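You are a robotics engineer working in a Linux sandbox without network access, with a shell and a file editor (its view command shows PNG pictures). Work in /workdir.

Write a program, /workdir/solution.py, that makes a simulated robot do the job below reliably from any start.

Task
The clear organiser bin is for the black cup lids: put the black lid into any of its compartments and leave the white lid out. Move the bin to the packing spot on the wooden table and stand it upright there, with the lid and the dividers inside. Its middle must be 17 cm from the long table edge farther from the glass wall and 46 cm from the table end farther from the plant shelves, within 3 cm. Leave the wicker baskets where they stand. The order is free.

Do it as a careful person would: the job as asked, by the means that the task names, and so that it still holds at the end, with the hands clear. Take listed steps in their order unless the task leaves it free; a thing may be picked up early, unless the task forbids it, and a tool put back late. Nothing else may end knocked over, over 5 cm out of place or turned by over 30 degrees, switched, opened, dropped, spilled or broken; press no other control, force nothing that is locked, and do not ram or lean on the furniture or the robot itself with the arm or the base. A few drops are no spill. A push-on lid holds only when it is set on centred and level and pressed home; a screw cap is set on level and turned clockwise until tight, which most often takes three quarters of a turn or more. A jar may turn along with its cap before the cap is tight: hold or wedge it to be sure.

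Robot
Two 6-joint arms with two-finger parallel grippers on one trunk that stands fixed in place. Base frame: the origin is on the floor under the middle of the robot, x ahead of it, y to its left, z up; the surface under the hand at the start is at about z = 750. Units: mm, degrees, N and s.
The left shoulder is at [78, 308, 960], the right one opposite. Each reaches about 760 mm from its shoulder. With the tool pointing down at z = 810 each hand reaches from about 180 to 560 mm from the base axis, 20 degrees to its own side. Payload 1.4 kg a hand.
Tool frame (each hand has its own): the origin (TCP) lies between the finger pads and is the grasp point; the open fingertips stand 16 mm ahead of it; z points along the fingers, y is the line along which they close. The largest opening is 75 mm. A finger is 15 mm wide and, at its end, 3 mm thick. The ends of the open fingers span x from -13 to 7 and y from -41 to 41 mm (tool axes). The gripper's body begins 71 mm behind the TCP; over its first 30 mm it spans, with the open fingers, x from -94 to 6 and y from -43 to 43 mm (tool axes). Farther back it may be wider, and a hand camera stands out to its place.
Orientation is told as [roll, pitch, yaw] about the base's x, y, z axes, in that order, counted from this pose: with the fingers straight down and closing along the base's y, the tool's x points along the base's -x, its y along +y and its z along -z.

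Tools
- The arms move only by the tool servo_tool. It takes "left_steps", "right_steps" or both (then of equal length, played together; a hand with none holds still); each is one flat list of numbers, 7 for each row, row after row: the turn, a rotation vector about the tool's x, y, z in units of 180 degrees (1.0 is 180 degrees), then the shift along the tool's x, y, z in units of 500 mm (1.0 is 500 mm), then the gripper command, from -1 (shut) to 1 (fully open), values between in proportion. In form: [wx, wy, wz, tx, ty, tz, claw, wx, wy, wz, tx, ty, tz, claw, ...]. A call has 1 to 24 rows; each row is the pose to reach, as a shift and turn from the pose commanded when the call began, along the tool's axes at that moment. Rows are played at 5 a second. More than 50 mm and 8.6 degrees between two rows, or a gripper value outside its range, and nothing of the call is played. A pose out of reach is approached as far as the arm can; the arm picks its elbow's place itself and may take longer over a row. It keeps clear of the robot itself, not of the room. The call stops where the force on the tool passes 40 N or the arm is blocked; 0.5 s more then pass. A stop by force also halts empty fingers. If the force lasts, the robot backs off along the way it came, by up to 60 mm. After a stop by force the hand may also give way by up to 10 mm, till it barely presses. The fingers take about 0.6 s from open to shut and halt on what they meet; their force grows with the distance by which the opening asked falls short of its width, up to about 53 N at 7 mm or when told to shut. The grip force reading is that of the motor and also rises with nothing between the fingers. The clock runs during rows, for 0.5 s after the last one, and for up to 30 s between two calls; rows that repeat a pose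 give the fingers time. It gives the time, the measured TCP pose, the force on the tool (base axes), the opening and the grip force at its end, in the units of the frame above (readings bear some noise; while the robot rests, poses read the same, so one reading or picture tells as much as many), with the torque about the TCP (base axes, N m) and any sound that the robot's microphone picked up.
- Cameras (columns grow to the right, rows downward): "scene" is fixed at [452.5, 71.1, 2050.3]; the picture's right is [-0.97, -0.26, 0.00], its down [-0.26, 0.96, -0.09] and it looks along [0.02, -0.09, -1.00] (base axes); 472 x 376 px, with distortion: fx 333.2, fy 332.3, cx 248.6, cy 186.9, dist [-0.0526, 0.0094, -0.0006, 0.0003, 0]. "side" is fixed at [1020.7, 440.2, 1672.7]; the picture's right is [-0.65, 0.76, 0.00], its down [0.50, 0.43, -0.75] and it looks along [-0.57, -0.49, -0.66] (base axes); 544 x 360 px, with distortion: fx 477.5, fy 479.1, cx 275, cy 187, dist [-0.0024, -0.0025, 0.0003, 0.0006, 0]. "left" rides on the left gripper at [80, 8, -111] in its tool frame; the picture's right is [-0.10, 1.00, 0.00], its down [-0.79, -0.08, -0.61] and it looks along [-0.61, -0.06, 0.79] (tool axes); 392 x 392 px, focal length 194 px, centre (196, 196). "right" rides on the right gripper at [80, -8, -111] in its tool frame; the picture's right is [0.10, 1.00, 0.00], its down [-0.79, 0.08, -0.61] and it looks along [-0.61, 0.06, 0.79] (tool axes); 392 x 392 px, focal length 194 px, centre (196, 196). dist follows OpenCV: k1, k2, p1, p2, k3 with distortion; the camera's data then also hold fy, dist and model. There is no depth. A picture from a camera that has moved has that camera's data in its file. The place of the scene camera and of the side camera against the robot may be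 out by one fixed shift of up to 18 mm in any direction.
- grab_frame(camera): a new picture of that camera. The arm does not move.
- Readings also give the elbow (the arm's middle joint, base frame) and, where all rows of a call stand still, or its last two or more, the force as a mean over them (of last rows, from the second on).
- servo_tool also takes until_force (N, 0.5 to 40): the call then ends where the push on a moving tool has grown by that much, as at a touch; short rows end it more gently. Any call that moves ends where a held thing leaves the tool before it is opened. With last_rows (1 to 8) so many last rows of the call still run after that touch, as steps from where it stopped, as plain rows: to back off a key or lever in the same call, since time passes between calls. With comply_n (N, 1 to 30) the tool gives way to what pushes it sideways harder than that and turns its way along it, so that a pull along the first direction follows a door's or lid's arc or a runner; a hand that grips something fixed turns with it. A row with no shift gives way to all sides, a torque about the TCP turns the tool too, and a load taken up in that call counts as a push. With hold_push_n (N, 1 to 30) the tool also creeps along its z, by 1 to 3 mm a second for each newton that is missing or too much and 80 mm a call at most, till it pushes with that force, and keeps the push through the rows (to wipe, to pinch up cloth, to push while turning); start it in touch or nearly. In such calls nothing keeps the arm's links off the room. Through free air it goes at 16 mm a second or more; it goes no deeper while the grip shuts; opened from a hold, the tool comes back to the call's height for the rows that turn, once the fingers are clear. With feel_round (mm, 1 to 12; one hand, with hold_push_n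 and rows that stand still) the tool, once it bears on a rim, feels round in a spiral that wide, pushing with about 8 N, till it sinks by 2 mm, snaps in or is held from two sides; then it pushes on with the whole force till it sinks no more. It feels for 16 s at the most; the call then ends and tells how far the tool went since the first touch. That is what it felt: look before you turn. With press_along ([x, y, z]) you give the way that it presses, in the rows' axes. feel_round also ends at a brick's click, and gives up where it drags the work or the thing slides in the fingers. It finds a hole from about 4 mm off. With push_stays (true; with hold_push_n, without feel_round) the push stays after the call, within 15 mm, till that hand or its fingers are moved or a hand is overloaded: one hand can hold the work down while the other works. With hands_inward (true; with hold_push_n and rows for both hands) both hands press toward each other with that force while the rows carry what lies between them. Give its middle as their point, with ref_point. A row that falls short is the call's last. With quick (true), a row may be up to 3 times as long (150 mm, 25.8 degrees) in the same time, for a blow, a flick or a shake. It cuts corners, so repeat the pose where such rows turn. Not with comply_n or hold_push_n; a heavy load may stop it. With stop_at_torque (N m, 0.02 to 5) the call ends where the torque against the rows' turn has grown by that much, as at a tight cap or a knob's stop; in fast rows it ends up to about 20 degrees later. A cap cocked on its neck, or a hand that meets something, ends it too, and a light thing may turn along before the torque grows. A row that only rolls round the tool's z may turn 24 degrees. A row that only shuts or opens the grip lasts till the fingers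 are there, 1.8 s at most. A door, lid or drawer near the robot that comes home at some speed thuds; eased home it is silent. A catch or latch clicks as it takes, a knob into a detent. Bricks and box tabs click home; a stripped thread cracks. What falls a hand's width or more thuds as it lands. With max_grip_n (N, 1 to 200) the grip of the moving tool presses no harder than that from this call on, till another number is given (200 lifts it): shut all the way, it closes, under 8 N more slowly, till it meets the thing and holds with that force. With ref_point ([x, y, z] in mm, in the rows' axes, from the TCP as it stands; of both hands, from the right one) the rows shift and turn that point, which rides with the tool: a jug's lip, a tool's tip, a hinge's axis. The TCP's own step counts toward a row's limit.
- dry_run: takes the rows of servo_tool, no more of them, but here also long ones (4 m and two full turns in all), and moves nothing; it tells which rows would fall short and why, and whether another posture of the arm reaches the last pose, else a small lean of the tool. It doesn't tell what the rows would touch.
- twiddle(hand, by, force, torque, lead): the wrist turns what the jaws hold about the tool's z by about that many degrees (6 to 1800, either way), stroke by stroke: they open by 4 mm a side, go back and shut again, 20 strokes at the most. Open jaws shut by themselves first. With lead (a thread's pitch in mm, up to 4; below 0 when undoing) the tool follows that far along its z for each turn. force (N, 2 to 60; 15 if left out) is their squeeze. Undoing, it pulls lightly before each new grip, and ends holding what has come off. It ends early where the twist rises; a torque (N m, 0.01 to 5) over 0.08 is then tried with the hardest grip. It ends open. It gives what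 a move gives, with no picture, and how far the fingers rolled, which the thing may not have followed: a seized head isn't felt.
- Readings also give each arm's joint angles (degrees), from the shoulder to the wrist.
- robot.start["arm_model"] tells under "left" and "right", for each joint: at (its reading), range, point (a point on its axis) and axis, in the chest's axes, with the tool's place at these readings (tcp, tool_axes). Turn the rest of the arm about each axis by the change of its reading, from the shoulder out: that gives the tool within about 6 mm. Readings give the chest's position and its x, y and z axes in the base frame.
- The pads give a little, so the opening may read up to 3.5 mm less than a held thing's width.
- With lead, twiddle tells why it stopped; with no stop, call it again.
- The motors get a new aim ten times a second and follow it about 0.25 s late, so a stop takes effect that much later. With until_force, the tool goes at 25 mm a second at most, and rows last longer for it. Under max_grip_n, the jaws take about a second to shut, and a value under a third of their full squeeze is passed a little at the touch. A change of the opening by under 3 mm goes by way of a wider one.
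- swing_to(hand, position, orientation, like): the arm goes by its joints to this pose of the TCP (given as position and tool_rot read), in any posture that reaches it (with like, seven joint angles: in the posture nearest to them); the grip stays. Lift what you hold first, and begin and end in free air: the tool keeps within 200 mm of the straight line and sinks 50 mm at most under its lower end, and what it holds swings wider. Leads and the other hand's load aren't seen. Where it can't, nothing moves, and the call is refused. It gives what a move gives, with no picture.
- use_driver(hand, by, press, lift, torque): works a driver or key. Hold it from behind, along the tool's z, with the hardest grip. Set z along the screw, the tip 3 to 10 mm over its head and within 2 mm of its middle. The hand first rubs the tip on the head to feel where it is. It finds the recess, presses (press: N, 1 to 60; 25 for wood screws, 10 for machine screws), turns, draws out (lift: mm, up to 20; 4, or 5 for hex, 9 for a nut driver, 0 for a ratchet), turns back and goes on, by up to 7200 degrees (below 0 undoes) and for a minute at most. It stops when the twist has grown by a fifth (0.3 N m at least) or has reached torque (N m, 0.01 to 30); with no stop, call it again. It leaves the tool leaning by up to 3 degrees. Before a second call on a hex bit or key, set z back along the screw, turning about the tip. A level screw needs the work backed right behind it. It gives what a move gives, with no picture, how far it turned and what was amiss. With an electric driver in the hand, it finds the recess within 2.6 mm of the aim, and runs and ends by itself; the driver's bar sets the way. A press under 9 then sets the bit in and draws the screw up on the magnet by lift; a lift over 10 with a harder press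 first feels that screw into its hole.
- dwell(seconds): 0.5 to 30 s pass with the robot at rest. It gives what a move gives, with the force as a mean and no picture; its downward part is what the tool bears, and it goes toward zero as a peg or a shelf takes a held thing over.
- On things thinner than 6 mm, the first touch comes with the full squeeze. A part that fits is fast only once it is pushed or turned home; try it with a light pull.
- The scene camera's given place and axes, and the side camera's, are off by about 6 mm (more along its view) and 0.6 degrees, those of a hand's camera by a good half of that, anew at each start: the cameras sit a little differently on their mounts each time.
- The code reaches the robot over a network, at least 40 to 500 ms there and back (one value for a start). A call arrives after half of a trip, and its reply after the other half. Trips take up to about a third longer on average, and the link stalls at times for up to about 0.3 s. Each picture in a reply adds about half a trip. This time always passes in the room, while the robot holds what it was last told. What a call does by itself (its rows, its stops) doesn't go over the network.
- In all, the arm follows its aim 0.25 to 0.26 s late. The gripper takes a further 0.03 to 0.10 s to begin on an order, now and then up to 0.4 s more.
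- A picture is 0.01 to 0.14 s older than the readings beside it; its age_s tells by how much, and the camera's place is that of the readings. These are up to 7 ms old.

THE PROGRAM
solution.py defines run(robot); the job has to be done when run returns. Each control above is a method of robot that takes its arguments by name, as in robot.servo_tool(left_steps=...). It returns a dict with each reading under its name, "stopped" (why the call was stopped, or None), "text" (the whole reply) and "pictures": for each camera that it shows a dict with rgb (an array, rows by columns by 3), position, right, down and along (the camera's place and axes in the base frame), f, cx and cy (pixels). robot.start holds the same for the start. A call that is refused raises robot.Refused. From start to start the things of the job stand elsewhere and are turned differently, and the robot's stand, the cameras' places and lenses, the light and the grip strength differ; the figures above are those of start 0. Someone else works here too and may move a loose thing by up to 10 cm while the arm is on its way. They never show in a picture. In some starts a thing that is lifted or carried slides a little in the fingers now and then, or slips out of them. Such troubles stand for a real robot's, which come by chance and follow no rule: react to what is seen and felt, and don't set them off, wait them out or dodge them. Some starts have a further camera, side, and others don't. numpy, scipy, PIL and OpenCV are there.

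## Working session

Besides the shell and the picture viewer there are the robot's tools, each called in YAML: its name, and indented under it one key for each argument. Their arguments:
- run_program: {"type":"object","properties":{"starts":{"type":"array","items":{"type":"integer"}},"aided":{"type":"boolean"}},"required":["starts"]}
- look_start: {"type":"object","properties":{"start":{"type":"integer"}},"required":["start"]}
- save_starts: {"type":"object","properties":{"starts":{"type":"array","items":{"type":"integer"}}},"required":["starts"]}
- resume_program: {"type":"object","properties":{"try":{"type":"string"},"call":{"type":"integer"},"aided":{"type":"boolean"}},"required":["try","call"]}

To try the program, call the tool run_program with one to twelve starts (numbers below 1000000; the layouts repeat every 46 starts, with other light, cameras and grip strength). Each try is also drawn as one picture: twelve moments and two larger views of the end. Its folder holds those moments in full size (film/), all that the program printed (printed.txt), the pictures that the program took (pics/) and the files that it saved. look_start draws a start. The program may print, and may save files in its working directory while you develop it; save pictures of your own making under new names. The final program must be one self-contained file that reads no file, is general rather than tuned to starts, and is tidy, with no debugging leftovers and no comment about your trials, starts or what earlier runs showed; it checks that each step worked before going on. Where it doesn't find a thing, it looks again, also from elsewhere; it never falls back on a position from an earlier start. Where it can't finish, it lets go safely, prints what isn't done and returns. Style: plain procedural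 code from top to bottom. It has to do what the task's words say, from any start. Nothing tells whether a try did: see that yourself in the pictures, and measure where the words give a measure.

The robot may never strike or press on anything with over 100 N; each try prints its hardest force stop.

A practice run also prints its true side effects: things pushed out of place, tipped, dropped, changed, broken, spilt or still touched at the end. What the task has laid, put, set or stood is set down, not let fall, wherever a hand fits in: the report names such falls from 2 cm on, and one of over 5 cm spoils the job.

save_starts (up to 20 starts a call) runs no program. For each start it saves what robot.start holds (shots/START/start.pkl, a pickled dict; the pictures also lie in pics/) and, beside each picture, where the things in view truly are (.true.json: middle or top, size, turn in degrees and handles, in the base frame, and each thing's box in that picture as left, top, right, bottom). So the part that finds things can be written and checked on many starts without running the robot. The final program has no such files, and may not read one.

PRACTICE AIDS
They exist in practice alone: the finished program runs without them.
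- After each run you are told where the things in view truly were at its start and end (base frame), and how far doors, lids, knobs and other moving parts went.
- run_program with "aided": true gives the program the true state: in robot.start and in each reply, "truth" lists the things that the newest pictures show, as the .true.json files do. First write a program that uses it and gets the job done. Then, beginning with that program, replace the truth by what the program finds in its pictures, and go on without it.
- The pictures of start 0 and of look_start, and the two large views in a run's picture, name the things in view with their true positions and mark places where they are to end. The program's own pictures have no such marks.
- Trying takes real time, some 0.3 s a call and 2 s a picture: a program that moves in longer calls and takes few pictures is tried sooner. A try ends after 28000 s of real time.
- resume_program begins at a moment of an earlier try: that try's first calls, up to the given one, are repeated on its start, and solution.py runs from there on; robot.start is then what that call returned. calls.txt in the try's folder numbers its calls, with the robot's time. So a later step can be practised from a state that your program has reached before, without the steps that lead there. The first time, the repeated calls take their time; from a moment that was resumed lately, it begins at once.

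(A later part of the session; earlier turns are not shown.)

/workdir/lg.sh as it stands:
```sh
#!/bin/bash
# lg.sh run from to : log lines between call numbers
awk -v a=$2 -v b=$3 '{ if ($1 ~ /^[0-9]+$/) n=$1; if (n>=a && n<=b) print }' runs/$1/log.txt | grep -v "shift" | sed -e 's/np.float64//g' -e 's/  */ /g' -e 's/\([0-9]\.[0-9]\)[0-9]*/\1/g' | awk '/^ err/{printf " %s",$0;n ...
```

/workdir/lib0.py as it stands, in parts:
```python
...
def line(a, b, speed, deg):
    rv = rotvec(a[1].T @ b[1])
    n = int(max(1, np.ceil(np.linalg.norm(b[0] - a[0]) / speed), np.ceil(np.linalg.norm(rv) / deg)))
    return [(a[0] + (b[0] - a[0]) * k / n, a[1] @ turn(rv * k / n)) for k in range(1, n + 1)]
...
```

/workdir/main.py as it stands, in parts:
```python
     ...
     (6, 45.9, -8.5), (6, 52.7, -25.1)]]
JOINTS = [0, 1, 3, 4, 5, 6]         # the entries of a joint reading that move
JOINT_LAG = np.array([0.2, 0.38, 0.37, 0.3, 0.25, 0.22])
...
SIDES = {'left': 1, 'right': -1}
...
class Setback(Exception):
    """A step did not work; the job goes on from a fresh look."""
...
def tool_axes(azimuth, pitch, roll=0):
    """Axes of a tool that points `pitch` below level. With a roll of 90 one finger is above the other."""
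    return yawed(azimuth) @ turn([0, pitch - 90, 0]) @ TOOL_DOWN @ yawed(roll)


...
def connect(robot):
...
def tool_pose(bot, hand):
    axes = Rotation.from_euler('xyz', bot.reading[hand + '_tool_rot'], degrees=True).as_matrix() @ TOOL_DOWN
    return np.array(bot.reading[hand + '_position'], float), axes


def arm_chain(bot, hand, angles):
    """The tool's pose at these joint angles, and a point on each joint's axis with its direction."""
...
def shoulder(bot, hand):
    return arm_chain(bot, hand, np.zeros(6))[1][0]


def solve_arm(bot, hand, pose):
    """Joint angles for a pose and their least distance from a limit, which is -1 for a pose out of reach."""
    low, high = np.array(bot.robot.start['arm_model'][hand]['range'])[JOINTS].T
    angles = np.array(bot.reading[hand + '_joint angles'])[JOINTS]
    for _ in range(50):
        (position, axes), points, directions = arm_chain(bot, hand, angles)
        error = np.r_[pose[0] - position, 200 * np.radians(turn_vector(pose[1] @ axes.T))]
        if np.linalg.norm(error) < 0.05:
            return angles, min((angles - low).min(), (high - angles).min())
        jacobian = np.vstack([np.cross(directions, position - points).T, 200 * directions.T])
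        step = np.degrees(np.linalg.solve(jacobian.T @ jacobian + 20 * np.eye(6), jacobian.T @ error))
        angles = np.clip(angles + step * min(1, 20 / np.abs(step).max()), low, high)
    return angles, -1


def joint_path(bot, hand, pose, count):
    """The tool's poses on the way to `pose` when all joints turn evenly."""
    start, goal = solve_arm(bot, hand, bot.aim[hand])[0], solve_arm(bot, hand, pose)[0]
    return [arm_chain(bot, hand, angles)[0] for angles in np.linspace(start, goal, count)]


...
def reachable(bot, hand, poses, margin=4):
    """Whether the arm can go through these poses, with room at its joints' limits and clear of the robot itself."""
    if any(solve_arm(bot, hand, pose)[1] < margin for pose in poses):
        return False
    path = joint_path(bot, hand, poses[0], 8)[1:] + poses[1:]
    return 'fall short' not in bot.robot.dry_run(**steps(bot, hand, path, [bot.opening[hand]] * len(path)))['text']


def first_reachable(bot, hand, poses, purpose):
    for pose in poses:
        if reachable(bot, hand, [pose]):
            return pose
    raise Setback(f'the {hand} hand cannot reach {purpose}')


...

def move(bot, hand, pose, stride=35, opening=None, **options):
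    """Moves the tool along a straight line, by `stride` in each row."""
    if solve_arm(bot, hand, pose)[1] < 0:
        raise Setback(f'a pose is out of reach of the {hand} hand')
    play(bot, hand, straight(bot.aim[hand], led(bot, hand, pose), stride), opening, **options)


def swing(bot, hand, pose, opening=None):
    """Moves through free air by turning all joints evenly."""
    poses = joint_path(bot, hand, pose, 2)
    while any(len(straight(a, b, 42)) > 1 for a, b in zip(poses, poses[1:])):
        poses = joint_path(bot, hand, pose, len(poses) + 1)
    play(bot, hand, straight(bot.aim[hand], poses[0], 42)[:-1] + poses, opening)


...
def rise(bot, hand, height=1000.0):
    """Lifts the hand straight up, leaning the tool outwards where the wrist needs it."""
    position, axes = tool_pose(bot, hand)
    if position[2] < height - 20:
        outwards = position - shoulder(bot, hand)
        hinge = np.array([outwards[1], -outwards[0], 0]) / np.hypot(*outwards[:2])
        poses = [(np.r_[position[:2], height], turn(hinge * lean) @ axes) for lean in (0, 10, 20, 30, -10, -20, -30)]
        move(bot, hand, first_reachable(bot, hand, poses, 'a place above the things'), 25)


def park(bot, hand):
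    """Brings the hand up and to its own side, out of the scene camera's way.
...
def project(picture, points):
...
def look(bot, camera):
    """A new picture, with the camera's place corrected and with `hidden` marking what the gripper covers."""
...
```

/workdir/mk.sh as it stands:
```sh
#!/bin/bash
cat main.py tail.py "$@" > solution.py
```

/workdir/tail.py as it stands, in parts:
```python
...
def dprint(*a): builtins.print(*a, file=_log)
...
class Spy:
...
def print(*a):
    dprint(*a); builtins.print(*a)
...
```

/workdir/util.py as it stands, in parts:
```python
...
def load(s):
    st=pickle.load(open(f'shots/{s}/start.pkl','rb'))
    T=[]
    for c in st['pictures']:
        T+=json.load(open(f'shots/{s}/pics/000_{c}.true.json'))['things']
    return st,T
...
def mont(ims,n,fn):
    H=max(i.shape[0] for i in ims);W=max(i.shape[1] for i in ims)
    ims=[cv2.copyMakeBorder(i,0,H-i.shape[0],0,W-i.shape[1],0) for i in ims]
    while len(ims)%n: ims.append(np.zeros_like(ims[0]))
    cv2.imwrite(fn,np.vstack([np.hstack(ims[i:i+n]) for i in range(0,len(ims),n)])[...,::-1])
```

View /workdir/v/a.png

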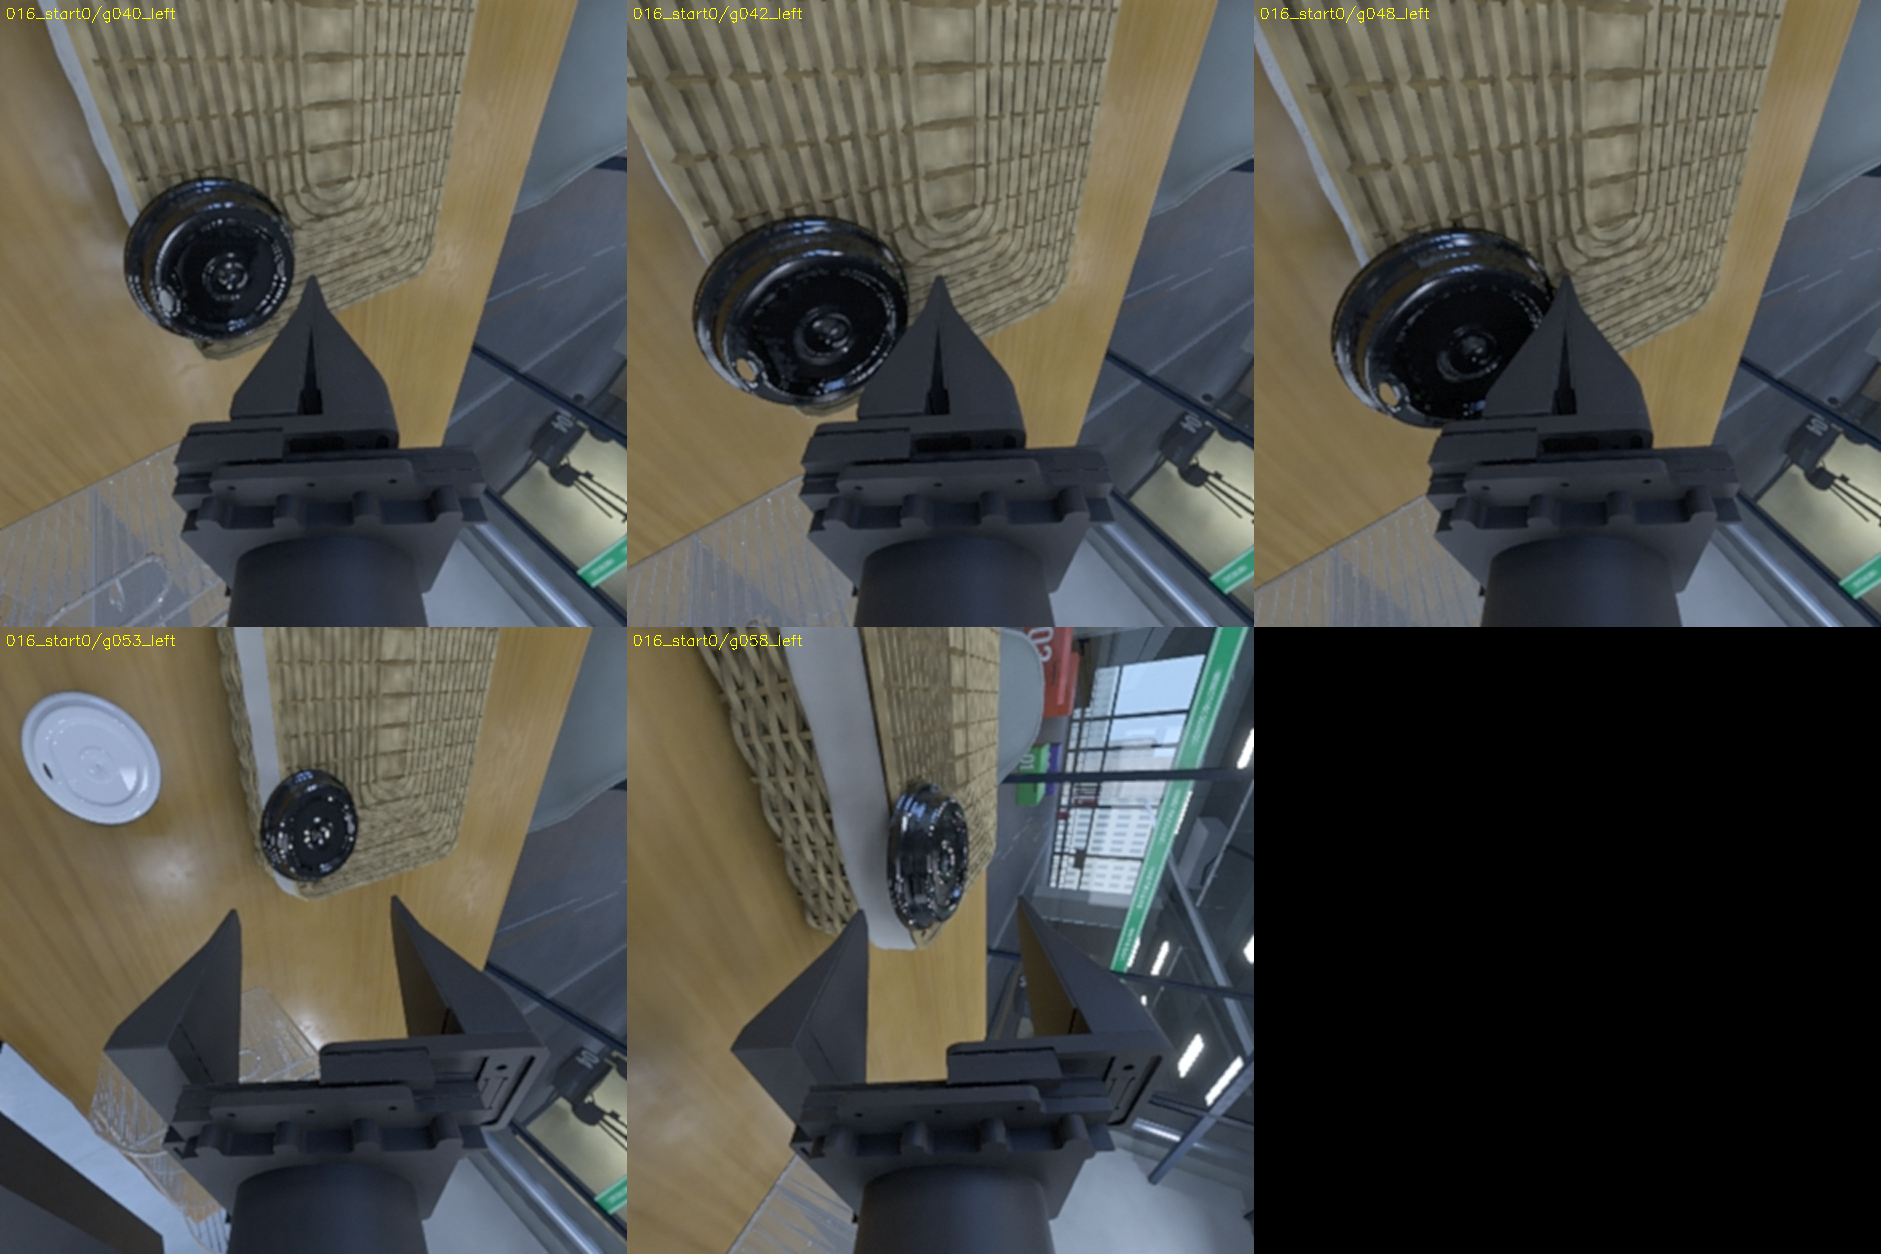

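```bash
cd /workdir && cp main.py main_v2.py && python - <<'E'
s=open('main.py').read()
s=s.replace("""    angles = np.array(bot.reading[hand + '_joint angles'])[JOINTS]
    for _ in range(50):
""","""    wrist = pose[0] + pose[1] @ WRIST - shoulder(bot, hand)
    angles = np.array([-SIDES[hand] * np.degrees(np.arctan2(wrist[1], wrist[0])), 25, 90, 20, 90, 0])
    for _ in range(50):
""")
s=s.replace("""JOINTS = [0, 1, 3, 4, 5, 6] ""","""WRIST = np.array([-44.0, 0, -167])  # where the last two joints' axes meet, in the tool's axes
JOINTS = [0, 1, 3, 4, 5, 6] """)
s=s.replace("""def move(bot, hand, pose, stride=35, opening=None, **options):
    \"\"\"Moves the tool along a straight line, by `stride` in each row.\"\"\"
    if solve_arm(bot, hand, pose)[1] < 0:
        raise Setback(f'a pose is out of reach of the {hand} hand')
""","""def check_reach(bot, hand, pose):
    if solve_arm(bot, hand, pose)[1] < 0:
        raise Setback(f'a pose is out of reach of the {hand} hand')


def move(bot, hand, pose, stride=35, opening=None, **options):
    \"\"\"Moves the tool along a straight line, by `stride` in each row.\"\"\"
    check_reach(bot, hand, pose)
""")
s=s.replace("""    poses = joint_path(bot, hand, pose, 2)
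""","""    check_reach(bot, hand, pose)
    poses = joint_path(bot, hand, pose, 2)
""")
open('main.py','w').write(s)
E
cat > t50.py <<'E'
import pickle,time,numpy as np
from types import SimpleNamespace
import main as M
st=pickle.load(open('shots/0/start.pkl','rb'))
bot=M.connect(SimpleNamespace(start=st))
rng=np.random.default_rng(0)
for h in ('left','right'):
    lo,hi=np.array(st['arm_model'][h]['range'])[M.JOINTS].T
    p,R=M.arm_chain(bot,h,np.array([0,25,90,20,90,0.]))[0]
    pts,dirs=M.arm_chain(bot,h,np.array([0,25,90,20,90,0.]))[1:]
    A=np.array([dirs[4],-dirs[5]]).T; t=np.linalg.lstsq(A,pts[5]-pts[4],rcond=None)[0]
    print(h,'wrist',(pts[4]+t[0]*dirs[4]-p)@R)
    bad=0;n=0;t0=time.time()
    for i in range(600):
        q=rng.uniform([-130,-20,15,-86,25,-116],[130,80,165,86,155,116])
        pose,pts,_=M.arm_chain(bot,h,q)
        w=pose[0]+pose[1]@M.WRIST-M.shoulder(bot,h)
        a=np.radians(-M.SIDES[h]*q[0])
        if w[0]*np.cos(a)+w[1]*np.sin(a)<100: continue
        n+=1
        s,m=M.solve_arm(bot,h,pose)
        if m<0 or np.abs(s-q).max()>1: bad+=1; print(q.round(),s.round(),m)
    print(n,bad,(time.time()-t0)/n)
E
python t50.py
```

```text
left wrist [-4.40147718e+01  3.32574472e-02 -1.66274380e+02]
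[ 114.   19.   40.   65.  141. -105.] [114. 118.   2.  88. 142. -98.] -1
[-19.  64.  27.  65. 147. -55.] [-19.  77.   2.  78. 147. -55.] -1
[ 39.   0.  71. -85. 144.  79.] [ 55.  27.  25.  81. 171.  -2.] -1
[ -58.   32.   33.   43.  149. -103.] [-57. 118.   2.  88. 150. -95.] -1
[ 0. 55. 36. 74. 33. 65.] [ -0. 118.   2.  88.  33.  61.] -1
[ 96.  60.  45. -84. 154. 114.] [  99.   74.   24.  -88.  166. -118.] -1
562 6 0.006139948274741394
right wrist [-4.39936728e+01  4.43271213e-03 -1.66292962e+02]
[125.  60.  52.  52.  33. 113.] [124. 118.   2.  88.  32. 110.] -1
[  2.  64.  19.  58. 150. -94.] [  2.  69.   8.  63. 150. -94.] 6.399293683670022
[ 51.  26.  22. -35. 144.  96.] [  63.   71.    2.   67.  178. -118.] -1
[-125.   35.   32.   25.   38.  106.] [-125.  118.    2.   88.   36.  100.] -1
[-98.  80. 140.  75. 146. -44.] [ 63. 118. 139.  88.  20. 103.] -1
[-111.   63.   40.   81.   66.  116.] [-111.  118.    2.   88.   66.  115.] -1
557 6 0.0052168989951991524
```

```bash
cd /workdir && python - <<'E'
s=open('main.py').read()
s=s.replace("""    wrist = pose[0] + pose[1] @ WRIST - shoulder(bot, hand)
""","""    low[2] = STRAIGHT_ELBOW
    wrist = pose[0] + pose[1] @ WRIST - shoulder(bot, hand)
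""")
s=s.replace("""WRIST = np.array([-44.0, 0, -167])  # where the last two joints' axes meet, in the tool's axes
""","""WRIST = np.array([-44.0, 0, -166])  # where the last two joints' axes meet, in the tool's axes
STRAIGHT_ELBOW = 20.0
""")
s=s.replace("""        move(bot, hand, first_reachable(bot, hand, poses, 'a place above the things'), 25)
""","""        move(bot, hand, first_reachable(bot, hand, poses, 'a place above the things', 0.5), 25)
""")
s=s.replace("""def first_reachable(bot, hand, poses, purpose):
    for pose in poses:
        if reachable(bot, hand, [pose]):""","""def first_reachable(bot, hand, poses, purpose, margin=4):
    for pose in poses:
        if reachable(bot, hand, [pose], margin):""")
open('main.py','w').write(s)
E
python t50.py
cat > t51.py <<'E'
import pickle,time,numpy as np
from types import SimpleNamespace
import main as M
np.set_printoptions(precision=1,suppress=True,linewidth=200)
st=pickle.load(open('shots/0/start.pkl','rb'))
bot=M.connect(SimpleNamespace(start=st))
# left hand poses, right camera looking at it
for roll in (0,90,-90):
  for p in ([380,110,1040],[400,60,1040]):
    print(roll,p,M.solve_arm(bot,'left',(np.array(p,float),M.tool_axes(-30,60,roll))))
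    print(roll,p,M.solve_arm(bot,'left',(np.array(p,float),M.tool_axes(0,75,roll))))
for az in (80,70,60):
  for p in (-15,-5,5):
    print(az,p,M.solve_arm(bot,'right',(np.array([390.,-70,1030]),M.tool_axes(az,p,0))))
E
python t51.py
```

```text
left wrist [-4.40147718e+01  3.32574472e-02 -1.66274380e+02]
[-52.  22.  19. -65. 112.  34.] [-52.  22.  20. -65. 112.  34.] -1
[111.  77.  17.  63. 153. 106.] [111.  76.  20.  62. 153. 106.] -1
[-100.   47.   16.  -55.   80.  -28.] [-100.   46.   20.  -56.   80.  -28.] -1
[-59.  74.  19. -54.  56.  54.] [-59.  74.  20. -54.  56.  54.] -1
[-83.  57.  17.  11.  50.  62.] [-83.  57.  20.  10.  50.  62.] -1
[-56.  57.  18. -64.  59.  86.] [-56.  56.  20. -64.  59.  86.] -1
[ 24.  34.  16.  49.  75. -91.] [ 24.  33.  20.  48.  75. -91.] -1
[ 41.  41.  20.  -0.  68. -35.] [ 41.  41.  20.  -0.  68. -35.] -1
[-118.   46.   17.  -77.   28.   17.] [-118.   45.   20.  -78.   28.   17.] -1
[126.  76.  15. -73. 113. -65.] [126.  75.  20. -74. 113. -65.] -1
[ 66.  31.  18. -48.  52.  91.] [ 66.  31.  20. -48.  52.  91.] -1
[ 60.  36.  19. -26.  26. -44.] [ 60.  36.  20. -26.  26. -44.] -1
[ 27.  18.  16.  -9.  60. 115.] [ 27.  17.  20. -10.  60. 115.] -1
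[-45.  28.  19. -61. 131.  41.] [-45.  28.  20. -61. 131.  41.] -1
[-114.   36.   18.  -12.   79.  -96.] [-114.   35.   20.  -13.   79.  -96.] -1
[-109.   39.   16.   40.   73.  -55.] [-109.   37.   20.   39.   73.  -55.] -1
[ 39.   0.  71. -85. 144.  79.] [ 45.  98.  20.  88. 146.  75.] -1
[-126.   77.   17.    5.   81.  -55.] [-126.   76.   20.    4.   81.  -55.] -1
[-11.  46.  15. -79.  93. -70.] [-11.  44.  20. -80.  93. -70.] -1
[ 96.  60.  45. -84. 154. 114.] [ 97. 118.  20.  88. 178.  73.] -1
[-24.  69.  19.  80. 108.  76.] [-24.  69.  20.  80. 108.  76.] -1
562 21 0.005725010858311772
right wrist [-4.39936728e+01  4.43271213e-03 -1.66292962e+02]
[ 34.  12.  18. -20. 137.   5.] [ 34.  11.  20. -20. 137.   5.] -1
[-58.  15.  19. -39. 102.   4.] [-58.  15.  20. -39. 102.   4.] -1
[-55.  79.  17. -29. 126. -41.] [-55.  79.  20. -30. 126. -41.] -1
[ 40.  30.  18. -33.  51.  44.] [ 40.  30.  20. -33.  51.  44.] -1
[  2.  64.  19.  58. 150. -94.] [  2.  64.  20.  58. 150. -94.] -1
[-11.  63.  17.  73. 152. -81.] [-11.  62.  20.  72. 152. -81.] -1
[  2.  61.  18. -61. 126. -90.] [  2.  61.  20. -62. 126. -90.] -1
[-34.  12.  19. -51.  60.   1.] [-34.  12.  20. -51.  60.   1.] -1
[-32.  64.  19.  82.  66. -63.] [-32.  63.  20.  82.  66. -63.] -1
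[ 17.  33.  15.   2.  88. -57.] [ 17.  32.  20.   1.  88. -57.] -1
[ 56.  51.  15. -16.  64.  78.] [ 56.  50.  20. -18.  64.  78.] -1
[ 51.  26.  22. -35. 144.  96.] [ 56. 111.  20.  88. 153. 117.] -1
[ 90.  54.  19.  -3.  55. -28.] [ 90.  54.  20.  -4.  55. -28.] -1
[-98.  80. 140.  75. 146. -44.] [ 65. 118. 138.  88.  20. 105.] -1
[107.  22.  18.  57. 113.  32.] [107.  22.  20.  57. 113.  32.] -1
556 15 0.006702964254420438
0 [380, 110, 1040] (array([30.8,  4.8, 88.2, 57. , 90.4,  0.7]), np.float64(31.029252101598402))
0 [380, 110, 1040] (array([30.7, 21.1, 64.7, 81.2, 97.6, 29.9]), np.float64(6.77847505281008))
0 [400, 60, 1040] (array([35.9, 15. , 76.2, 59. , 92.9,  5.1]), np.float64(29.021875021711985))
0 [400, 60, 1040] (array([35.3, 35.2, 43.1, 88. , 98.6, 34.3]), -1)
90 [380, 110, 1040] (array([ 39.5,  -3.2, 101.4,  52.2,  94.8, -81.7]), np.float64(35.811636463083325))
90 [380, 110, 1040] (array([ 40.2,  18.4,  71.1,  79. ,  99.6, -50.8]), np.float64(8.983985867254532))
90 [400, 60, 1040] (array([ 43.9,   7.4,  90.3,  53. ,  96.9, -77.9]), np.float64(34.95732163722852))
90 [400, 60, 1040] (array([ 43.7,  32.3,  50.6,  86.2, 100.3, -47.3]), np.float64(1.8123391656918955))
-90 [380, 110, 1040] (array([ 22.2,  -3.5, 101.7,  52.1,  86.1,  83.3]), np.float64(34.74619884433345))
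-90 [380, 110, 1040] (array([ 27.8,   6.2,  86.1,  74.4,  96.9, 117. ]), np.float64(1.021878890462986))
-90 [400, 60, 1040] (array([28.9,  5. , 93. , 51.9, 89.5, 89.1]), np.float64(28.920411910901848))
-90 [400, 60, 1040] (array([ 33.4,  16.3,  73.8,  77.3,  98.2, 118. ]), -1)
80 -15 (array([ 11.4,  21. , 144.1, -88. ,  25.9,  33.3]), -1)
80 -5 (array([ 11.9,   8.1, 140.9, -72.2,  22.4,  12.3]), np.float64(15.755637565966353))
80 5 (array([ 13.2,  -1. , 133.1, -29.6,  23.7, -11.5]), np.float64(21.68990004340875))
70 -15 (array([ 14.2,  14. , 149.9, -88. ,  36.9,  20.8]), -1)
70 -5 (array([ 14.6,   1.5, 146.5, -66.8,  34.9,   7.2]), np.float64(21.204811598813222))
70 5 (array([ 15.9,  -6.1, 139.1, -34.6,  36.2,  -6.9]), np.float64(34.161372736733206))
60 -15 (array([ 18.4,   8.3, 154.9, -88. ,  50.1,  12.9]), -1)
60 -5 (array([ 18.8,  -4. , 151. , -63.6,  49. ,   4.4]), np.float64(23.98748673777331))
60 5 (array([ 19.9, -10.7, 143.6, -36.4,  50. ,  -4.2]), np.float64(31.35091797631989))
```

```bash
cd /workdir && cat > e1.py <<'E'

def run(robot):
    bot = connect(Spy(robot))
    for h in SIDES: rise(bot, h)
    park(bot, 'right')
    L = np.array([400., 70, 900])
    swing(bot, 'left', (L + [0, 0, 100], tool_axes(-50, 20, 90)), 18)
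    move(bot, 'left', (L, tool_axes(-50, 15, 90)))
    ax = tool_axes(-50, 15, 90)
    mid = L + ax @ [-35, 0, -35]
    m = bot.mount['right']
    for view_az, view_pitch in ((45, 50), (45, 35), (90, 45)):
        R = tool_axes(view_az, view_pitch, 0)
        d = R @ (m['along'] - 0.35 * m['down']); d /= np.linalg.norm(d)
        p = mid - 240 * d - R @ m['position']
        dprint(p, solve_arm(bot, 'right', (p, R)))
        if reachable(bot, 'right', [(p, R)]):
            swing(bot, 'right', (p + [0, 0, 60], R)); move(bot, 'right', (p, R)); look(bot, 'right')
    look(bot, 'left')
E
./mk.sh e1.py; python - <<'E'
import pickle,numpy as np
from types import SimpleNamespace
import main as M
np.set_printoptions(precision=1,suppress=True,linewidth=200)
st=pickle.load(open('/workdir/shots/0/start.pkl','rb'))
bot=M.connect(SimpleNamespace(start=st))
L = np.array([400., 70, 900]); ax = M.tool_axes(-50, 15, 90); mid = L + ax @ [-35, 0, -35]; m = bot.mount['right']
print(M.solve_arm(bot,'left',(L,ax)), mid)
for view_az, view_pitch in ((45, 50), (45, 35), (90, 45)):
    R = M.tool_axes(view_az, view_pitch, 0)
    d = R @ (m['along'] - 0.35 * m['down']); d /= np.linalg.norm(d)
    p = mid - 240 * d - R @ m['position']
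    print(p,d,M.solve_arm(bot,'right',(p,R)))
E
```

```text
(array([ 33.7,  20.3, 159.5, -74.2,  74.2, -94.3]), np.float64(13.791722127747406)) [351.5  73.4 909.1]
[ 301.3   23.3 1001.2] [ 0.6  0.6 -0.5] (array([ 55.1,   2.6, 103.4,  34.4,  96.5,   7.8]), np.float64(53.58238538608695))
[286.1   8.1 979.7] [ 0.7  0.7 -0.3] (array([ 57.3, -11.1, 129.8,   6.9, 100. ,   7.1]), np.float64(45.18752970494896))
[351.4  -5.3 994.7] [-0.   0.9 -0.4] (array([ 35.6,  10.7,  95.9,  43.3,  54.9, -44.7]), np.float64(44.718514664248524))
```

```bash
cd /workdir && sed -i 's/((45, 50), (45, 35), (90, 45))/((45, 80), (70, 78), (20, 70))/; s/0.35 \* m/0.55 * m/; s/240 \* d/235 * d/; s/p + \[0, 0, 60\]/p + [0, 0, 10]/' e1.py && ./mk.sh e1.py; python - <<'E'
import pickle,numpy as np
from types import SimpleNamespace
import main as M
np.set_printoptions(precision=1,suppress=True,linewidth=200)
st=pickle.load(open('/workdir/shots/0/start.pkl','rb'))
bot=M.connect(SimpleNamespace(start=st))
L = np.array([400., 70, 900]); ax = M.tool_axes(-50, 15, 90); mid = L + ax @ [-35, 0, -35]; m = bot.mount['right']
for view_az, view_pitch in ((45, 80), (70, 78), (20, 70)):
    R = M.tool_axes(view_az, view_pitch, 0)
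    d = R @ (m['along'] - 0.55 * m['down']); d /= np.linalg.norm(d)
    p = mid - 235 * d - R @ m['position']
    print(p,d,M.solve_arm(bot,'right',(p,R)))
E
```

```text
[ 364.7   92.1 1035.6] [ 0.2  0.2 -0.9] (array([52. , 72.8, 20. , 88. , 91.2,  6.9]), -1)
[ 354.    91.8 1036.3] [ 0.1  0.3 -0.9] (array([ 53.4,  69. ,  20. ,  88. ,  86.6, -16.2]), -1)
[ 350.4   77.1 1037.6] [ 0.4  0.2 -0.9] (array([ 53.5,  54.2,  20. ,  88. , 100.9,  31.8]), -1)
```

```bash
cd /workdir && cat > e1.py <<'E'

def run(robot):
    bot = connect(Spy(robot))
    for h in SIDES: rise(bot, h)
    park(bot, 'right')
    L = np.array([430., 70, 930]); ax = tool_axes(-45, 15, -32)
    swing(bot, 'left', (L + [0, 0, 60], ax), 18)
    move(bot, 'left', (L, ax))
    mid = L + ax @ [-35, 0, -35]
    m = bot.mount['right']
    for view_az, view_pitch, dist in ((45, 50, 230), (45, 62, 240), (65, 55, 240), (45, 50, 200)):
        R = tool_axes(view_az, view_pitch, 0)
        d = R @ (m['along'] - 0.35 * m['down']); d /= np.linalg.norm(d)
        p = mid - dist * d - R @ m['position']
        dprint(p, solve_arm(bot, 'right', (p, R)))
        if reachable(bot, 'right', [(p, R)]):
            swing(bot, 'right', (p + [-10, -10, 10], R)); move(bot, 'right', (p, R)); look(bot, 'right')
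    look(bot, 'left')
E
./mk.sh e1.py
```

```text
(no output)
```

run_program:
  starts: [0]
  aided: true

```text
start 0: the program ran to its end; ended at 29 s after 22 calls; force stops 0; side effects: none; picture: runs/020_start0/film.png
truly, at the start (base frame, mm): cup lid middle [520.0, 270.0, 863.0], turned -90.0 degrees; clear organiser bin middle [548.0, -341.0, 838.0], turned -90.0 degrees; wooden table top [620.0, 100.0, 750.0], turned -90.0 degrees; long divider middle [543.0, -341.0, 818.0], turned -90.0 degrees; short divider middle [546.0, -281.0, 818.0], turned 0.0 degrees; cup lid middle [370.0, 331.0, 759.0], turned -90.0 degrees; short divider middle [546.0, -401.0, 818.0], turned 0.0 degrees; large basket lid middle [600.0, 350.0, 849.0], turned -90.0 degrees; large lidded basket middle [600.0, 350.0, 797.0], turned -90.0 degrees
truly, at the end (base frame, mm): cup lid middle [520.0, 270.0, 863.0], turned -90.0 degrees; clear organiser bin middle [548.0, -341.0, 838.0], turned -90.0 degrees; wooden table top [620.0, 100.0, 750.0], turned -90.0 degrees; cup lid middle [370.0, 331.0, 759.0], turned -90.0 degrees; large basket lid middle [600.0, 350.0, 849.0], turned -90.0 degrees; large lidded basket middle [600.0, 350.0, 797.0], turned -90.0 degrees; short divider middle [546.0, -281.0, 818.0], turned 0.0 degrees; long divider middle [543.0, -341.0, 818.0], turned -90.0 degrees
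```

```bash
cd /workdir && cat runs/020_start0/log.txt | cut -c1-200 | tail -22; cat > t52.py <<'E'
import glob,pickle,cv2,numpy as np
from types import SimpleNamespace
import main as M
from util import mont
ims=[]
for f in sorted(glob.glob('runs/020_start0/g*right.pkl')):
    g=pickle.load(open(f,'rb')); bot=SimpleNamespace(reading=g['reading']); p,R=M.tool_pose(bot,'left')
    xs=np.arange(-130,50,0.3); zs=np.arange(40,-130,-0.3)
    P=np.stack(np.meshgrid(xs,[-9],zs,indexing='ij'),-1)[:,0].transpose(1,0,2)
    uv=M.project(g['pic'],p+P@R.T).astype(np.float32)
    im=cv2.remap(g['pic']['rgb'],uv[...,0],uv[...,1],cv2.INTER_CUBIC); im=np.uint8(255*(im/255.)**0.55)
    for x in range(-120,50,20): cv2.line(im,(int((x+130)/.3),0),(int((x+130)/.3),8),(255,0,0)); cv2.putText(im,str(x),(int((x+130)/.3)-10,20),0,0.4,(255,0,0))
    for z in range(-120,40,20): cv2.line(im,(0,int((40-z)/.3)),(8,int((40-z)/.3)),(255,0,0)); cv2.putText(im,str(z),(10,int((40-z)/.3)+4),0,0.4,(255,0,0))
    print((g['pic']['position']-p)@R)
    ims.append(im)
mont(ims,2,'v/a.png')
E
python t52.py
```

```text
  6 swing_to right [-0.6 -0.7 -1.7]
  7 12s swing left 13 p [431.7, 71.5, 989.3] F [-1.0, 0.5, 0.4] open 18.1 0.1 q [ 21  -1 136 -28  67  25]  
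        err [ 1.7  1.5 -0.7] [0.5 0.5 0.5]
  8 13s move left 2 p [430.7, 69.8, 931.3] F [-0.2, -0.3, 2.1] open 18.1 0.1 q [ 21   9 143 -46  67  25]  
        err [ 0.7 -0.2  1.3] [ 0.1  0.  -0.1]
[ 380.3   57.7 1054.6] (array([48.7, 21. , 68.9, 50.2, 92.4,  2.9]), np.float64(37.84755857775918))
 10 20s swing right 24 p [409.6, -18.3, 1059.6] F [0.1, 0.0, -0.7] open 75.0 0.0 q [40 16 73 53 92  3]  
 11 21s swing right 2 p [365.8, 46.6, 1065.2] F [-0.3, 0.1, -0.5] open 75.0 0.2 q [49 18 70 52 93  3]  
        err [-4.5 -1.1  0.6] [-0.4  0.5 -0. ]
 12 22s move right 1 p [376.6, 58.5, 1055.1] F [-5.2, -5.4, -4.9] open 75.0 0.1 q [49 21 69 50 92  3]  
        err [-3.7  0.8  0.5] [ 0.1  0.2 -0. ]
[ 389.1   66.1 1072.6] (array([48.3, 51. , 20. , 88. , 91.6,  2.9]), -1)
[ 398.2   44.8 1065.7] (array([ 42.9,  31.3,  48.3,  67.5,  77.6, -18.4]), np.float64(20.533471262161598))
 15 24s swing right 4 p [385.7, 35.6, 1077.2] F [-6.8, -6.5, -7.4] open 75.0 0.0 q [ 43  27  52  68  78 -18]  
        err [-2.5  0.8  1.5] [ 0.1 -0.4 -0.1]
 16 25s move right 1 p [396.9, 44.9, 1065.1] F [-7.8, -6.5, -6.5] open 75.0 0.0 q [ 43  31  49  67  78 -18]  
        err [-1.3  0.1 -0.6] [-0.2 -0.1 -0.1]
[ 397.6   76.4 1038.9] (array([48.7, 26.8, 64.3, 49. , 92.3,  2.8]), np.float64(39.00336603822374))
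 19 28s swing right 4 p [389.3, 67.0, 1045.4] F [7.3, 6.3, 4.2] open 75.0 0.1 q [48 24 66 50 92  3]  
        err [ 1.7  0.6 -3.5] [-0.2  0.5  0.3]
 20 28s move right 1 p [397.0, 75.3, 1040.9] F [-6.8, -7.8, -5.0] open 75.0 0.1 q [49 26 64 49 92  3]  
        err [-0.6 -1.1  2. ] [ 0.2 -0.1  0.1]
[ -30.76333011 -229.6176074   -62.77795707]
[ -73.5588218  -234.61118554   -3.45128278]
[ -33.16325071 -199.57681231  -56.47401873]
```

View /workdir/v/a.png

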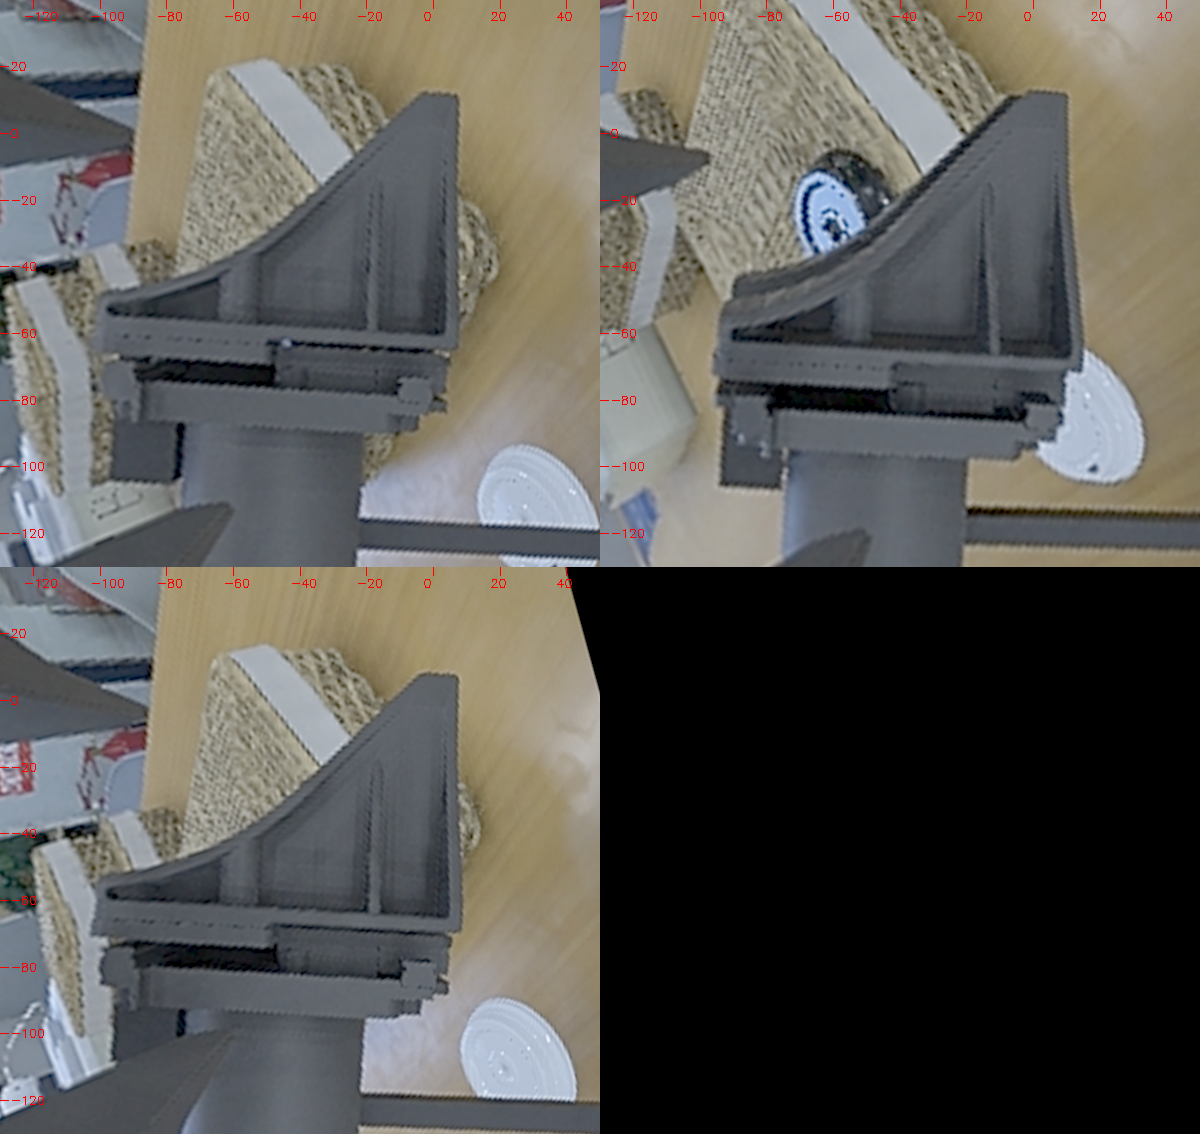

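```bash
cd /workdir && for s in 0 1 3 9 29 32; do echo "== $s"; n=$(grep lid_side_offset runs/016_start$s/log.txt | tail -1 | awk '{print $1}'); ./lg.sh 016_start$s $((n-1)) $((n+14)) | grep -v "lid_sag\|swing\|stand_in" | cut -c1-150; done
```

```text
== 0

 71 100s move left 4 p [288.9, -26.0, 921.3] F [0.9, -4.9, 0.4] open 18.0 28.2 q [ 70 23 97 44 120 -27]   err [ 0.1 -0.3 -1.3] [ 0. -0.1 0.3]
 TRUE black [313.0, -24.0, 887.0] yaw -92.0 tilt 55 [842.0, 932.0]
 72 fit_bin [ 347.6 -153.8 754. -1.4 2.4 -3.1]
 72 lid_side_offset 0
 73 102s move left 6 p [288.5, -26.0, 844.1] F [-3.0, 0.4, 4.1] open 17.9 28.3 q [ 70 30 106 28 120 -27]   err [-0.7 0.4 0.4] [ 0. -0.1 0.2]
 74 104s move left 4 p [289.9, -27.2, 831.1] F [-1.5, 0.8, 5.1] open 17.9 28.3 q [ 70 32 107 25 120 -27]   err [ 0.7 -0.8 7.4] [-0.2 -0.4 0.2]
 75 106s set_fingers left 4 p [289.9, -26.8, 828.3] F [-0.6, 0.2, 2.7] open 29.6 0.0 q [ 70 32 107 24 120 -27] 
 76 109s lay_lid_down left 12 p [258.2, -23.3, 835.7] F [2.2, -2.8, -1.1] open 29.6 0.1 q [ 74 29 109 28 121 -23] 
 77 111s move left 5 p [248.1, -23.6, 853.1] F [1.6, -3.5, -2.0] open 29.6 0.0 q [ 75 27 108 32 121 -21]   err [ 0. -0.2 -1.4] [ 0.2 0.2 -0.1]
 78 112s move left 4 p [240.4, -22.6, 913.3] F [0.0, 0.1, -2.1] open 29.6 0.1 q [ 76 21 102 46 122 -20]   err [ 0.6 0.1 -3.7] [ 0.3 0.2 -0.3]
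 80 114s move left 4 p [242.3, -22.3, 998.5] F [0.9, 0.4, -2.6] open 29.6 0.0 q [ 76 18 86 64 121 -20]   err [ 1.9 0.3 -1.5] [ 0.4 0.2 -0. ]
 TRUE black [304.0, -26.0, 763.0] yaw -94.0 tilt 0 [754.0, 773.0]
 83 fit_bin [ 363.5 -160.5 751.3 -0. -0.1 -1.9]
 83 find_lid [308.6 -36.9 750. 0. 0. 0. ]
Done: the bin stands on its spot with the black lid in it.

== 1

 71 86s move left 4 p [322.8, 148.7, 922.8] F [1.3, -4.1, 1.0] open 17.8 28.2 q [ 49 17 106 58 126 2]   err [ 0.6 0.5 -0.6] [ 0.1 0.2 -0.1]
 TRUE black [348.0, 151.0, 890.0] yaw -66.0 tilt 56 [832.0, 948.0]
 72 fit_bin [455.5 106.7 755.5 0. -0.6 43.5]
 72 lid_side_offset -15
 73 88s move left 6 p [309.7, 159.4, 845.3] F [0.3, -0.1, 1.4] open 17.8 27.4 q [ 49 22 119 40 126 3]   err [-1.1 0.4 1. ] [-0.3 0.1 0. ]
 74 90s move left 4 p [310.3, 160.0, 830.0] F [-1.3, 1.7, 5.0] open 17.8 27.2 q [ 49 24 120 37 127 3]   err [-0.5 1. 5.7] [ 0. -0.3 -0.1]
 75 92s set_fingers left 4 p [309.7, 160.2, 830.6] F [-0.2, -0.1, 0.4] open 29.5 0.0 q [ 49 24 120 37 127 3] 
 76 95s lay_lid_down left 12 p [288.8, 138.6, 837.1] F [-1.7, 3.4, -0.5] open 29.5 0.2 q [ 54 24 118 43 126 10] 
 77 96s move left 5 p [280.5, 130.7, 853.1] F [-0.4, 1.1, -1.9] open 29.5 0.0 q [ 56 23 115 49 126 12]   err [0.6 0.8 0. ] [ 0.3 -0.2 0. ]
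 78 98s move left 4 p [274.4, 125.7, 913.3] F [2.5, -3.0, -2.3] open 29.5 0.1 q [ 58 18 108 63 126 14]   err [ 1. 1.9 -1.8] [ 0.4 -0.1 0. ]
 80 99s move left 4 p [274.3, 127.3, 997.6] F [-0.9, 0.9, -3.3] open 29.5 0.2 q [ 58 14 93 82 126 14]   err [-0.1 1.6 -2.4] [0.2 0.1 0. ]
 TRUE black [324.0, 150.0, 763.0] yaw -79.0 tilt 0 [754.0, 773.0]
 84 fit_bin [458.3 86.2 750.7 -0. 0. 43.1]
 84 find_lid [327.3 131.5 750. 0. 0. 45.2]
Done: the bin stands on its spot with the black lid in it.

== 3

 74 94s move left 4 p [379.7, -115.3, 921.4] F [1.4, -5.7, 2.0] open 17.7 29.8 q [ 63 45 64 48 115 -44]   err [ 0.8 1. -0.8] [-0.3 -0.1 0.3]
 TRUE black [400.0, -127.0, 888.0] yaw -104.0 tilt 55 [843.0, 933.0]
 75 fit_bin [ 452.3 -235.3 750.8 -0.9 2.2 3.2]
 75 lid_side_offset 0
 76 96s move left 6 p [381.1, -115.8, 845.4] F [-2.8, 3.0, 1.3] open 17.7 29.7 q [ 63 49 73 33 115 -44]   err [-0.1 -1.1 2.6] [-0.5 -0.1 -0. ]
 77 98s move left 5 p [381.9, -117.9, 830.1] F [-1.0, -0.3, 3.6] open 17.7 29.2 q [ 63 51 74 30 115 -44]   err [ 0.7 -3.2 7.3] [-0.7 -0.5 -0. ]
 78 100s set_fingers left 4 p [381.1, -116.9, 824.6] F [-1.6, 2.8, 1.5] open 30.1 0.1 q [ 63 51 74 30 115 -44] 
 79 103s lay_lid_down left 12 p [352.5, -106.2, 831.0] F [0.9, 2.9, -1.0] open 29.6 0.1 q [ 66 47 81 30 116 -41] 
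 80 104s move left 5 p [340.2, -104.1, 848.0] F [3.4, -6.1, -2.7] open 29.7 0.0 q [ 67 44 82 33 116 -40]   err [ 0.3 1.4 -4.8] [ 0.5 0.3 -0.1]
 81 106s move left 4 p [331.7, -103.4, 910.0] F [-0.4, 0.7, -3.4] open 29.7 0.0 q [ 68 39 76 45 117 -39]   err [-0. 0.1 -5.2] [0.6 0.5 0. ]
 83 107s move left 4 p [333.3, -103.4, 1008.5] F [-2.7, 8.9, -4.8] open 29.7 0.0 q [ 68 39 54 66 117 -39]   err [1.6 0. 8.5] [-0.7 -0.3 0. ]
 TRUE black [388.0, -126.0, 763.0] yaw -106.0 tilt 0 [754.0, 773.0]
 87 fit_bin [ 431.9 -245.5 751.3 0. 0.1 1.1]
 87 find_lid [ 367.5 -129.7 750. 0. 0. -0.1]
Done: the bin stands on its spot with the black lid in it.

== 9

 74 101s move left 5 p [354.6, 168.7, 935.4] F [-1.3, 0.8, 1.8] open 13.2 31.7 q [ 43 9 112 47 123 -21]   err [ 2.1 -0.1 -0.8] [ 0.1 -0.2 -0.1]
 TRUE black [360.0, 155.0, 904.0] yaw -68.0 tilt 82 [839.0, 968.0]
 75 fit_bin [382.6 184.3 749.1 -0.6 0.8 29.5]
 75 lid_side_offset -15
 76 104s move left 6 p [345.8, 180.1, 855.7] F [0.0, -0.7, 1.8] open 13.2 31.9 q [ 42 15 126 27 123 -22]   err [-0.3 -0.9 0.5] [ 0.1 0.1 -0. ]
 77 105s move left 4 p [349.8, 178.0, 840.2] F [-0.7, -1.2, 4.4] open 13.2 32.2 q [ 42 17 128 22 123 -22]   err [ 3.7 -3. 5. ] [-0.8 -1. -0. ]
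 78 107s set_fingers left 4 p [354.0, 177.5, 843.6] F [0.0, -0.6, 5.3] open 30.0 0.1 q [ 42 17 127 22 124 -22] 
 79 110s lay_lid_down left 12 p [287.2, 152.1, 832.9] F [0.2, 1.1, 0.1] open 30.0 0.0 q [ 54 17 129 30 125 -7] 
 80 112s move left 5 p [278.9, 144.7, 849.0] F [1.1, 0.6, -1.7] open 30.0 0.0 q [ 57 14 128 35 125 -5]   err [-1.5 0.9 -1.3] [ 0.1 0.3 -0. ]
 81 113s move left 4 p [271.3, 139.0, 909.4] F [1.6, 0.2, -3.4] open 30.0 0.1 q [ 58 8 120 51 125 -2]   err [-1.6 -0.5 -3.2] [ 0.1 0.4 -0. ]
 83 115s move left 4 p [273.1, 139.1, 999.7] F [1.0, -2.5, -1.3] open 30.0 0.0 q [ 58 4 103 72 125 -3]   err [ 1.8 0.1 -0.3] [0.2 0.1 0.1]
 TRUE black [335.0, 155.0, 763.0] yaw -33.0 tilt 180 [754.0, 773.0]
 TRUE large basket lid [213.0, 709.0, 849.0] yaw -45.0 tilt 0 [845.0, 853.0]
 87 fit_bin [357.6 185.4 750.7 -0. 0.1 28.9]
 87 find_lid [310.6 161. 750. 0. 0. 46.1]
Done: the bin stands on its spot with the black lid in it.

== 29

 76 99s move left 4 p [285.0, 132.3, 927.0] F [1.2, -2.9, 1.8] open 17.8 29.2 q [ 59 2 123 45 125 -19]   err [0.1 0.7 3.4] [ 0.3 -0.1 0.2]
 TRUE black [313.0, 119.0, 893.0] yaw -100.0 tilt 55 [834.0, 952.0]
 77 fit_bin [350.4 146.6 754.3 0.2 -0.3 15.1]
 77 lid_side_offset 9
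 78 101s move left 6 p [285.2, 122.8, 845.3] F [-0.1, 0.3, 2.1] open 18.0 27.9 q [ 60 13 131 25 125 -18]   err [-1.1 3. 1.1] [0.3 0.2 0.1]
 79 103s move left 4 p [286.2, 123.0, 831.3] F [-1.1, 0.8, 5.9] open 17.9 27.5 q [ 60 16 132 22 126 -18]   err [-0.1 3.2 7.1] [ 0.7 -0.3 0.1]
 80 105s set_fingers left 4 p [286.4, 124.4, 831.7] F [-0.3, 0.2, 0.1] open 29.6 0.0 q [ 60 16 132 22 126 -18] 
 81 108s lay_lid_down left 12 p [254.9, 111.8, 835.3] F [0.2, 1.1, -1.6] open 29.6 0.0 q [ 66 15 132 28 126 -10] 
 82 110s move left 5 p [243.9, 108.7, 851.4] F [1.0, 1.5, -4.5] open 29.6 0.0 q [ 69 13 130 34 126 -8]   err [-1.5 0. -1.6] [0.1 0.5 0.1]
 83 111s move left 4 p [235.8, 107.2, 913.1] F [0.9, 2.8, -3.3] open 29.6 0.1 q [ 70 5 122 50 126 -6]   err [-1. 0.9 -2. ] [0.1 0.6 0.1]
 85 113s move left 4 p [235.0, 110.4, 999.2] F [-0.3, 1.4, -3.2] open 29.6 0.0 q [ 70 0 107 70 126 -6]   err [-0.8 3.2 -0.8] [0.4 0.2 0.1]
Setback: the left hand stopped: out of reach
Setback: the left hand stopped: out of reach
Setback: the left hand stopped: out of reach
Setback: the left hand stopped: out of reach
Setback: the left hand stopped: out of reach
Setback: the left hand stopped: out of reach
Not done.

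== 32

 69 90s move left 4 p [306.9, 121.7, 928.1] F [-0.5, -2.1, -0.2] open 17.1 27.4 q [ 56 13 110 53 127 -6]   err [-0.4 0.9 -2.1] [0. 0.1 0.2]
 TRUE black [323.0, 122.0, 893.0] yaw -69.0 tilt 59 [838.0, 947.0]
 70 fit_bin [436.4 77.6 758.3 0.2 -1.1 45.1]
 70 lid_side_offset -7
 71 93s move left 6 p [299.5, 127.8, 850.3] F [-0.4, 1.9, 1.4] open 17.1 27.3 q [ 56 19 122 36 127 -5]   err [-1.5 2.3 0. ] [-0.2 -0.1 -0.2]
 72 94s move left 5 p [301.0, 126.8, 833.7] F [-1.2, 0.5, 4.6] open 17.1 27.2 q [ 56 22 122 32 127 -4]   err [0. 1.3 3.4] [-0.1 -0.1 0.4]
 73 96s set_fingers left 4 p [300.8, 126.4, 834.1] F [0.4, 0.9, -0.1] open 30.1 0.1 q [ 56 22 122 32 127 -4] 
 74 100s lay_lid_down left 12 p [269.8, 107.6, 838.1] F [0.2, 2.2, 1.1] open 30.1 0.0 q [ 63 22 120 39 127 3] 
 75 101s move left 5 p [258.4, 102.4, 852.3] F [0.4, 0.2, -2.1] open 30.1 0.1 q [ 65 21 118 44 127 6]   err [-0.4 1.2 -2.2] [0.3 0.1 0. ]
 76 103s move left 4 p [251.2, 96.6, 915.5] F [1.3, -0.2, -2.3] open 30.1 0.1 q [ 67 15 110 60 127 8]   err [ 0.3 -0.1 -0.9] [ 0.3 -0.1 0. ]
 78 104s move left 4 p [251.6, 97.0, 1000.5] F [0.3, 0.6, -2.6] open 30.1 0.1 q [ 67 12 95 79 127 8]   err [0.4 0.4 0.5] [ 0.3 0.2 -0.1]
Setback: the left hand stopped: out of reach
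Setback: the left hand stopped: out of reach
Setback: the left hand stopped: out of reach
Setback: the left hand stopped: out of reach
Setback: the left hand stopped: out of reach
Setback: the left hand stopped: out of reach
Not done.
```

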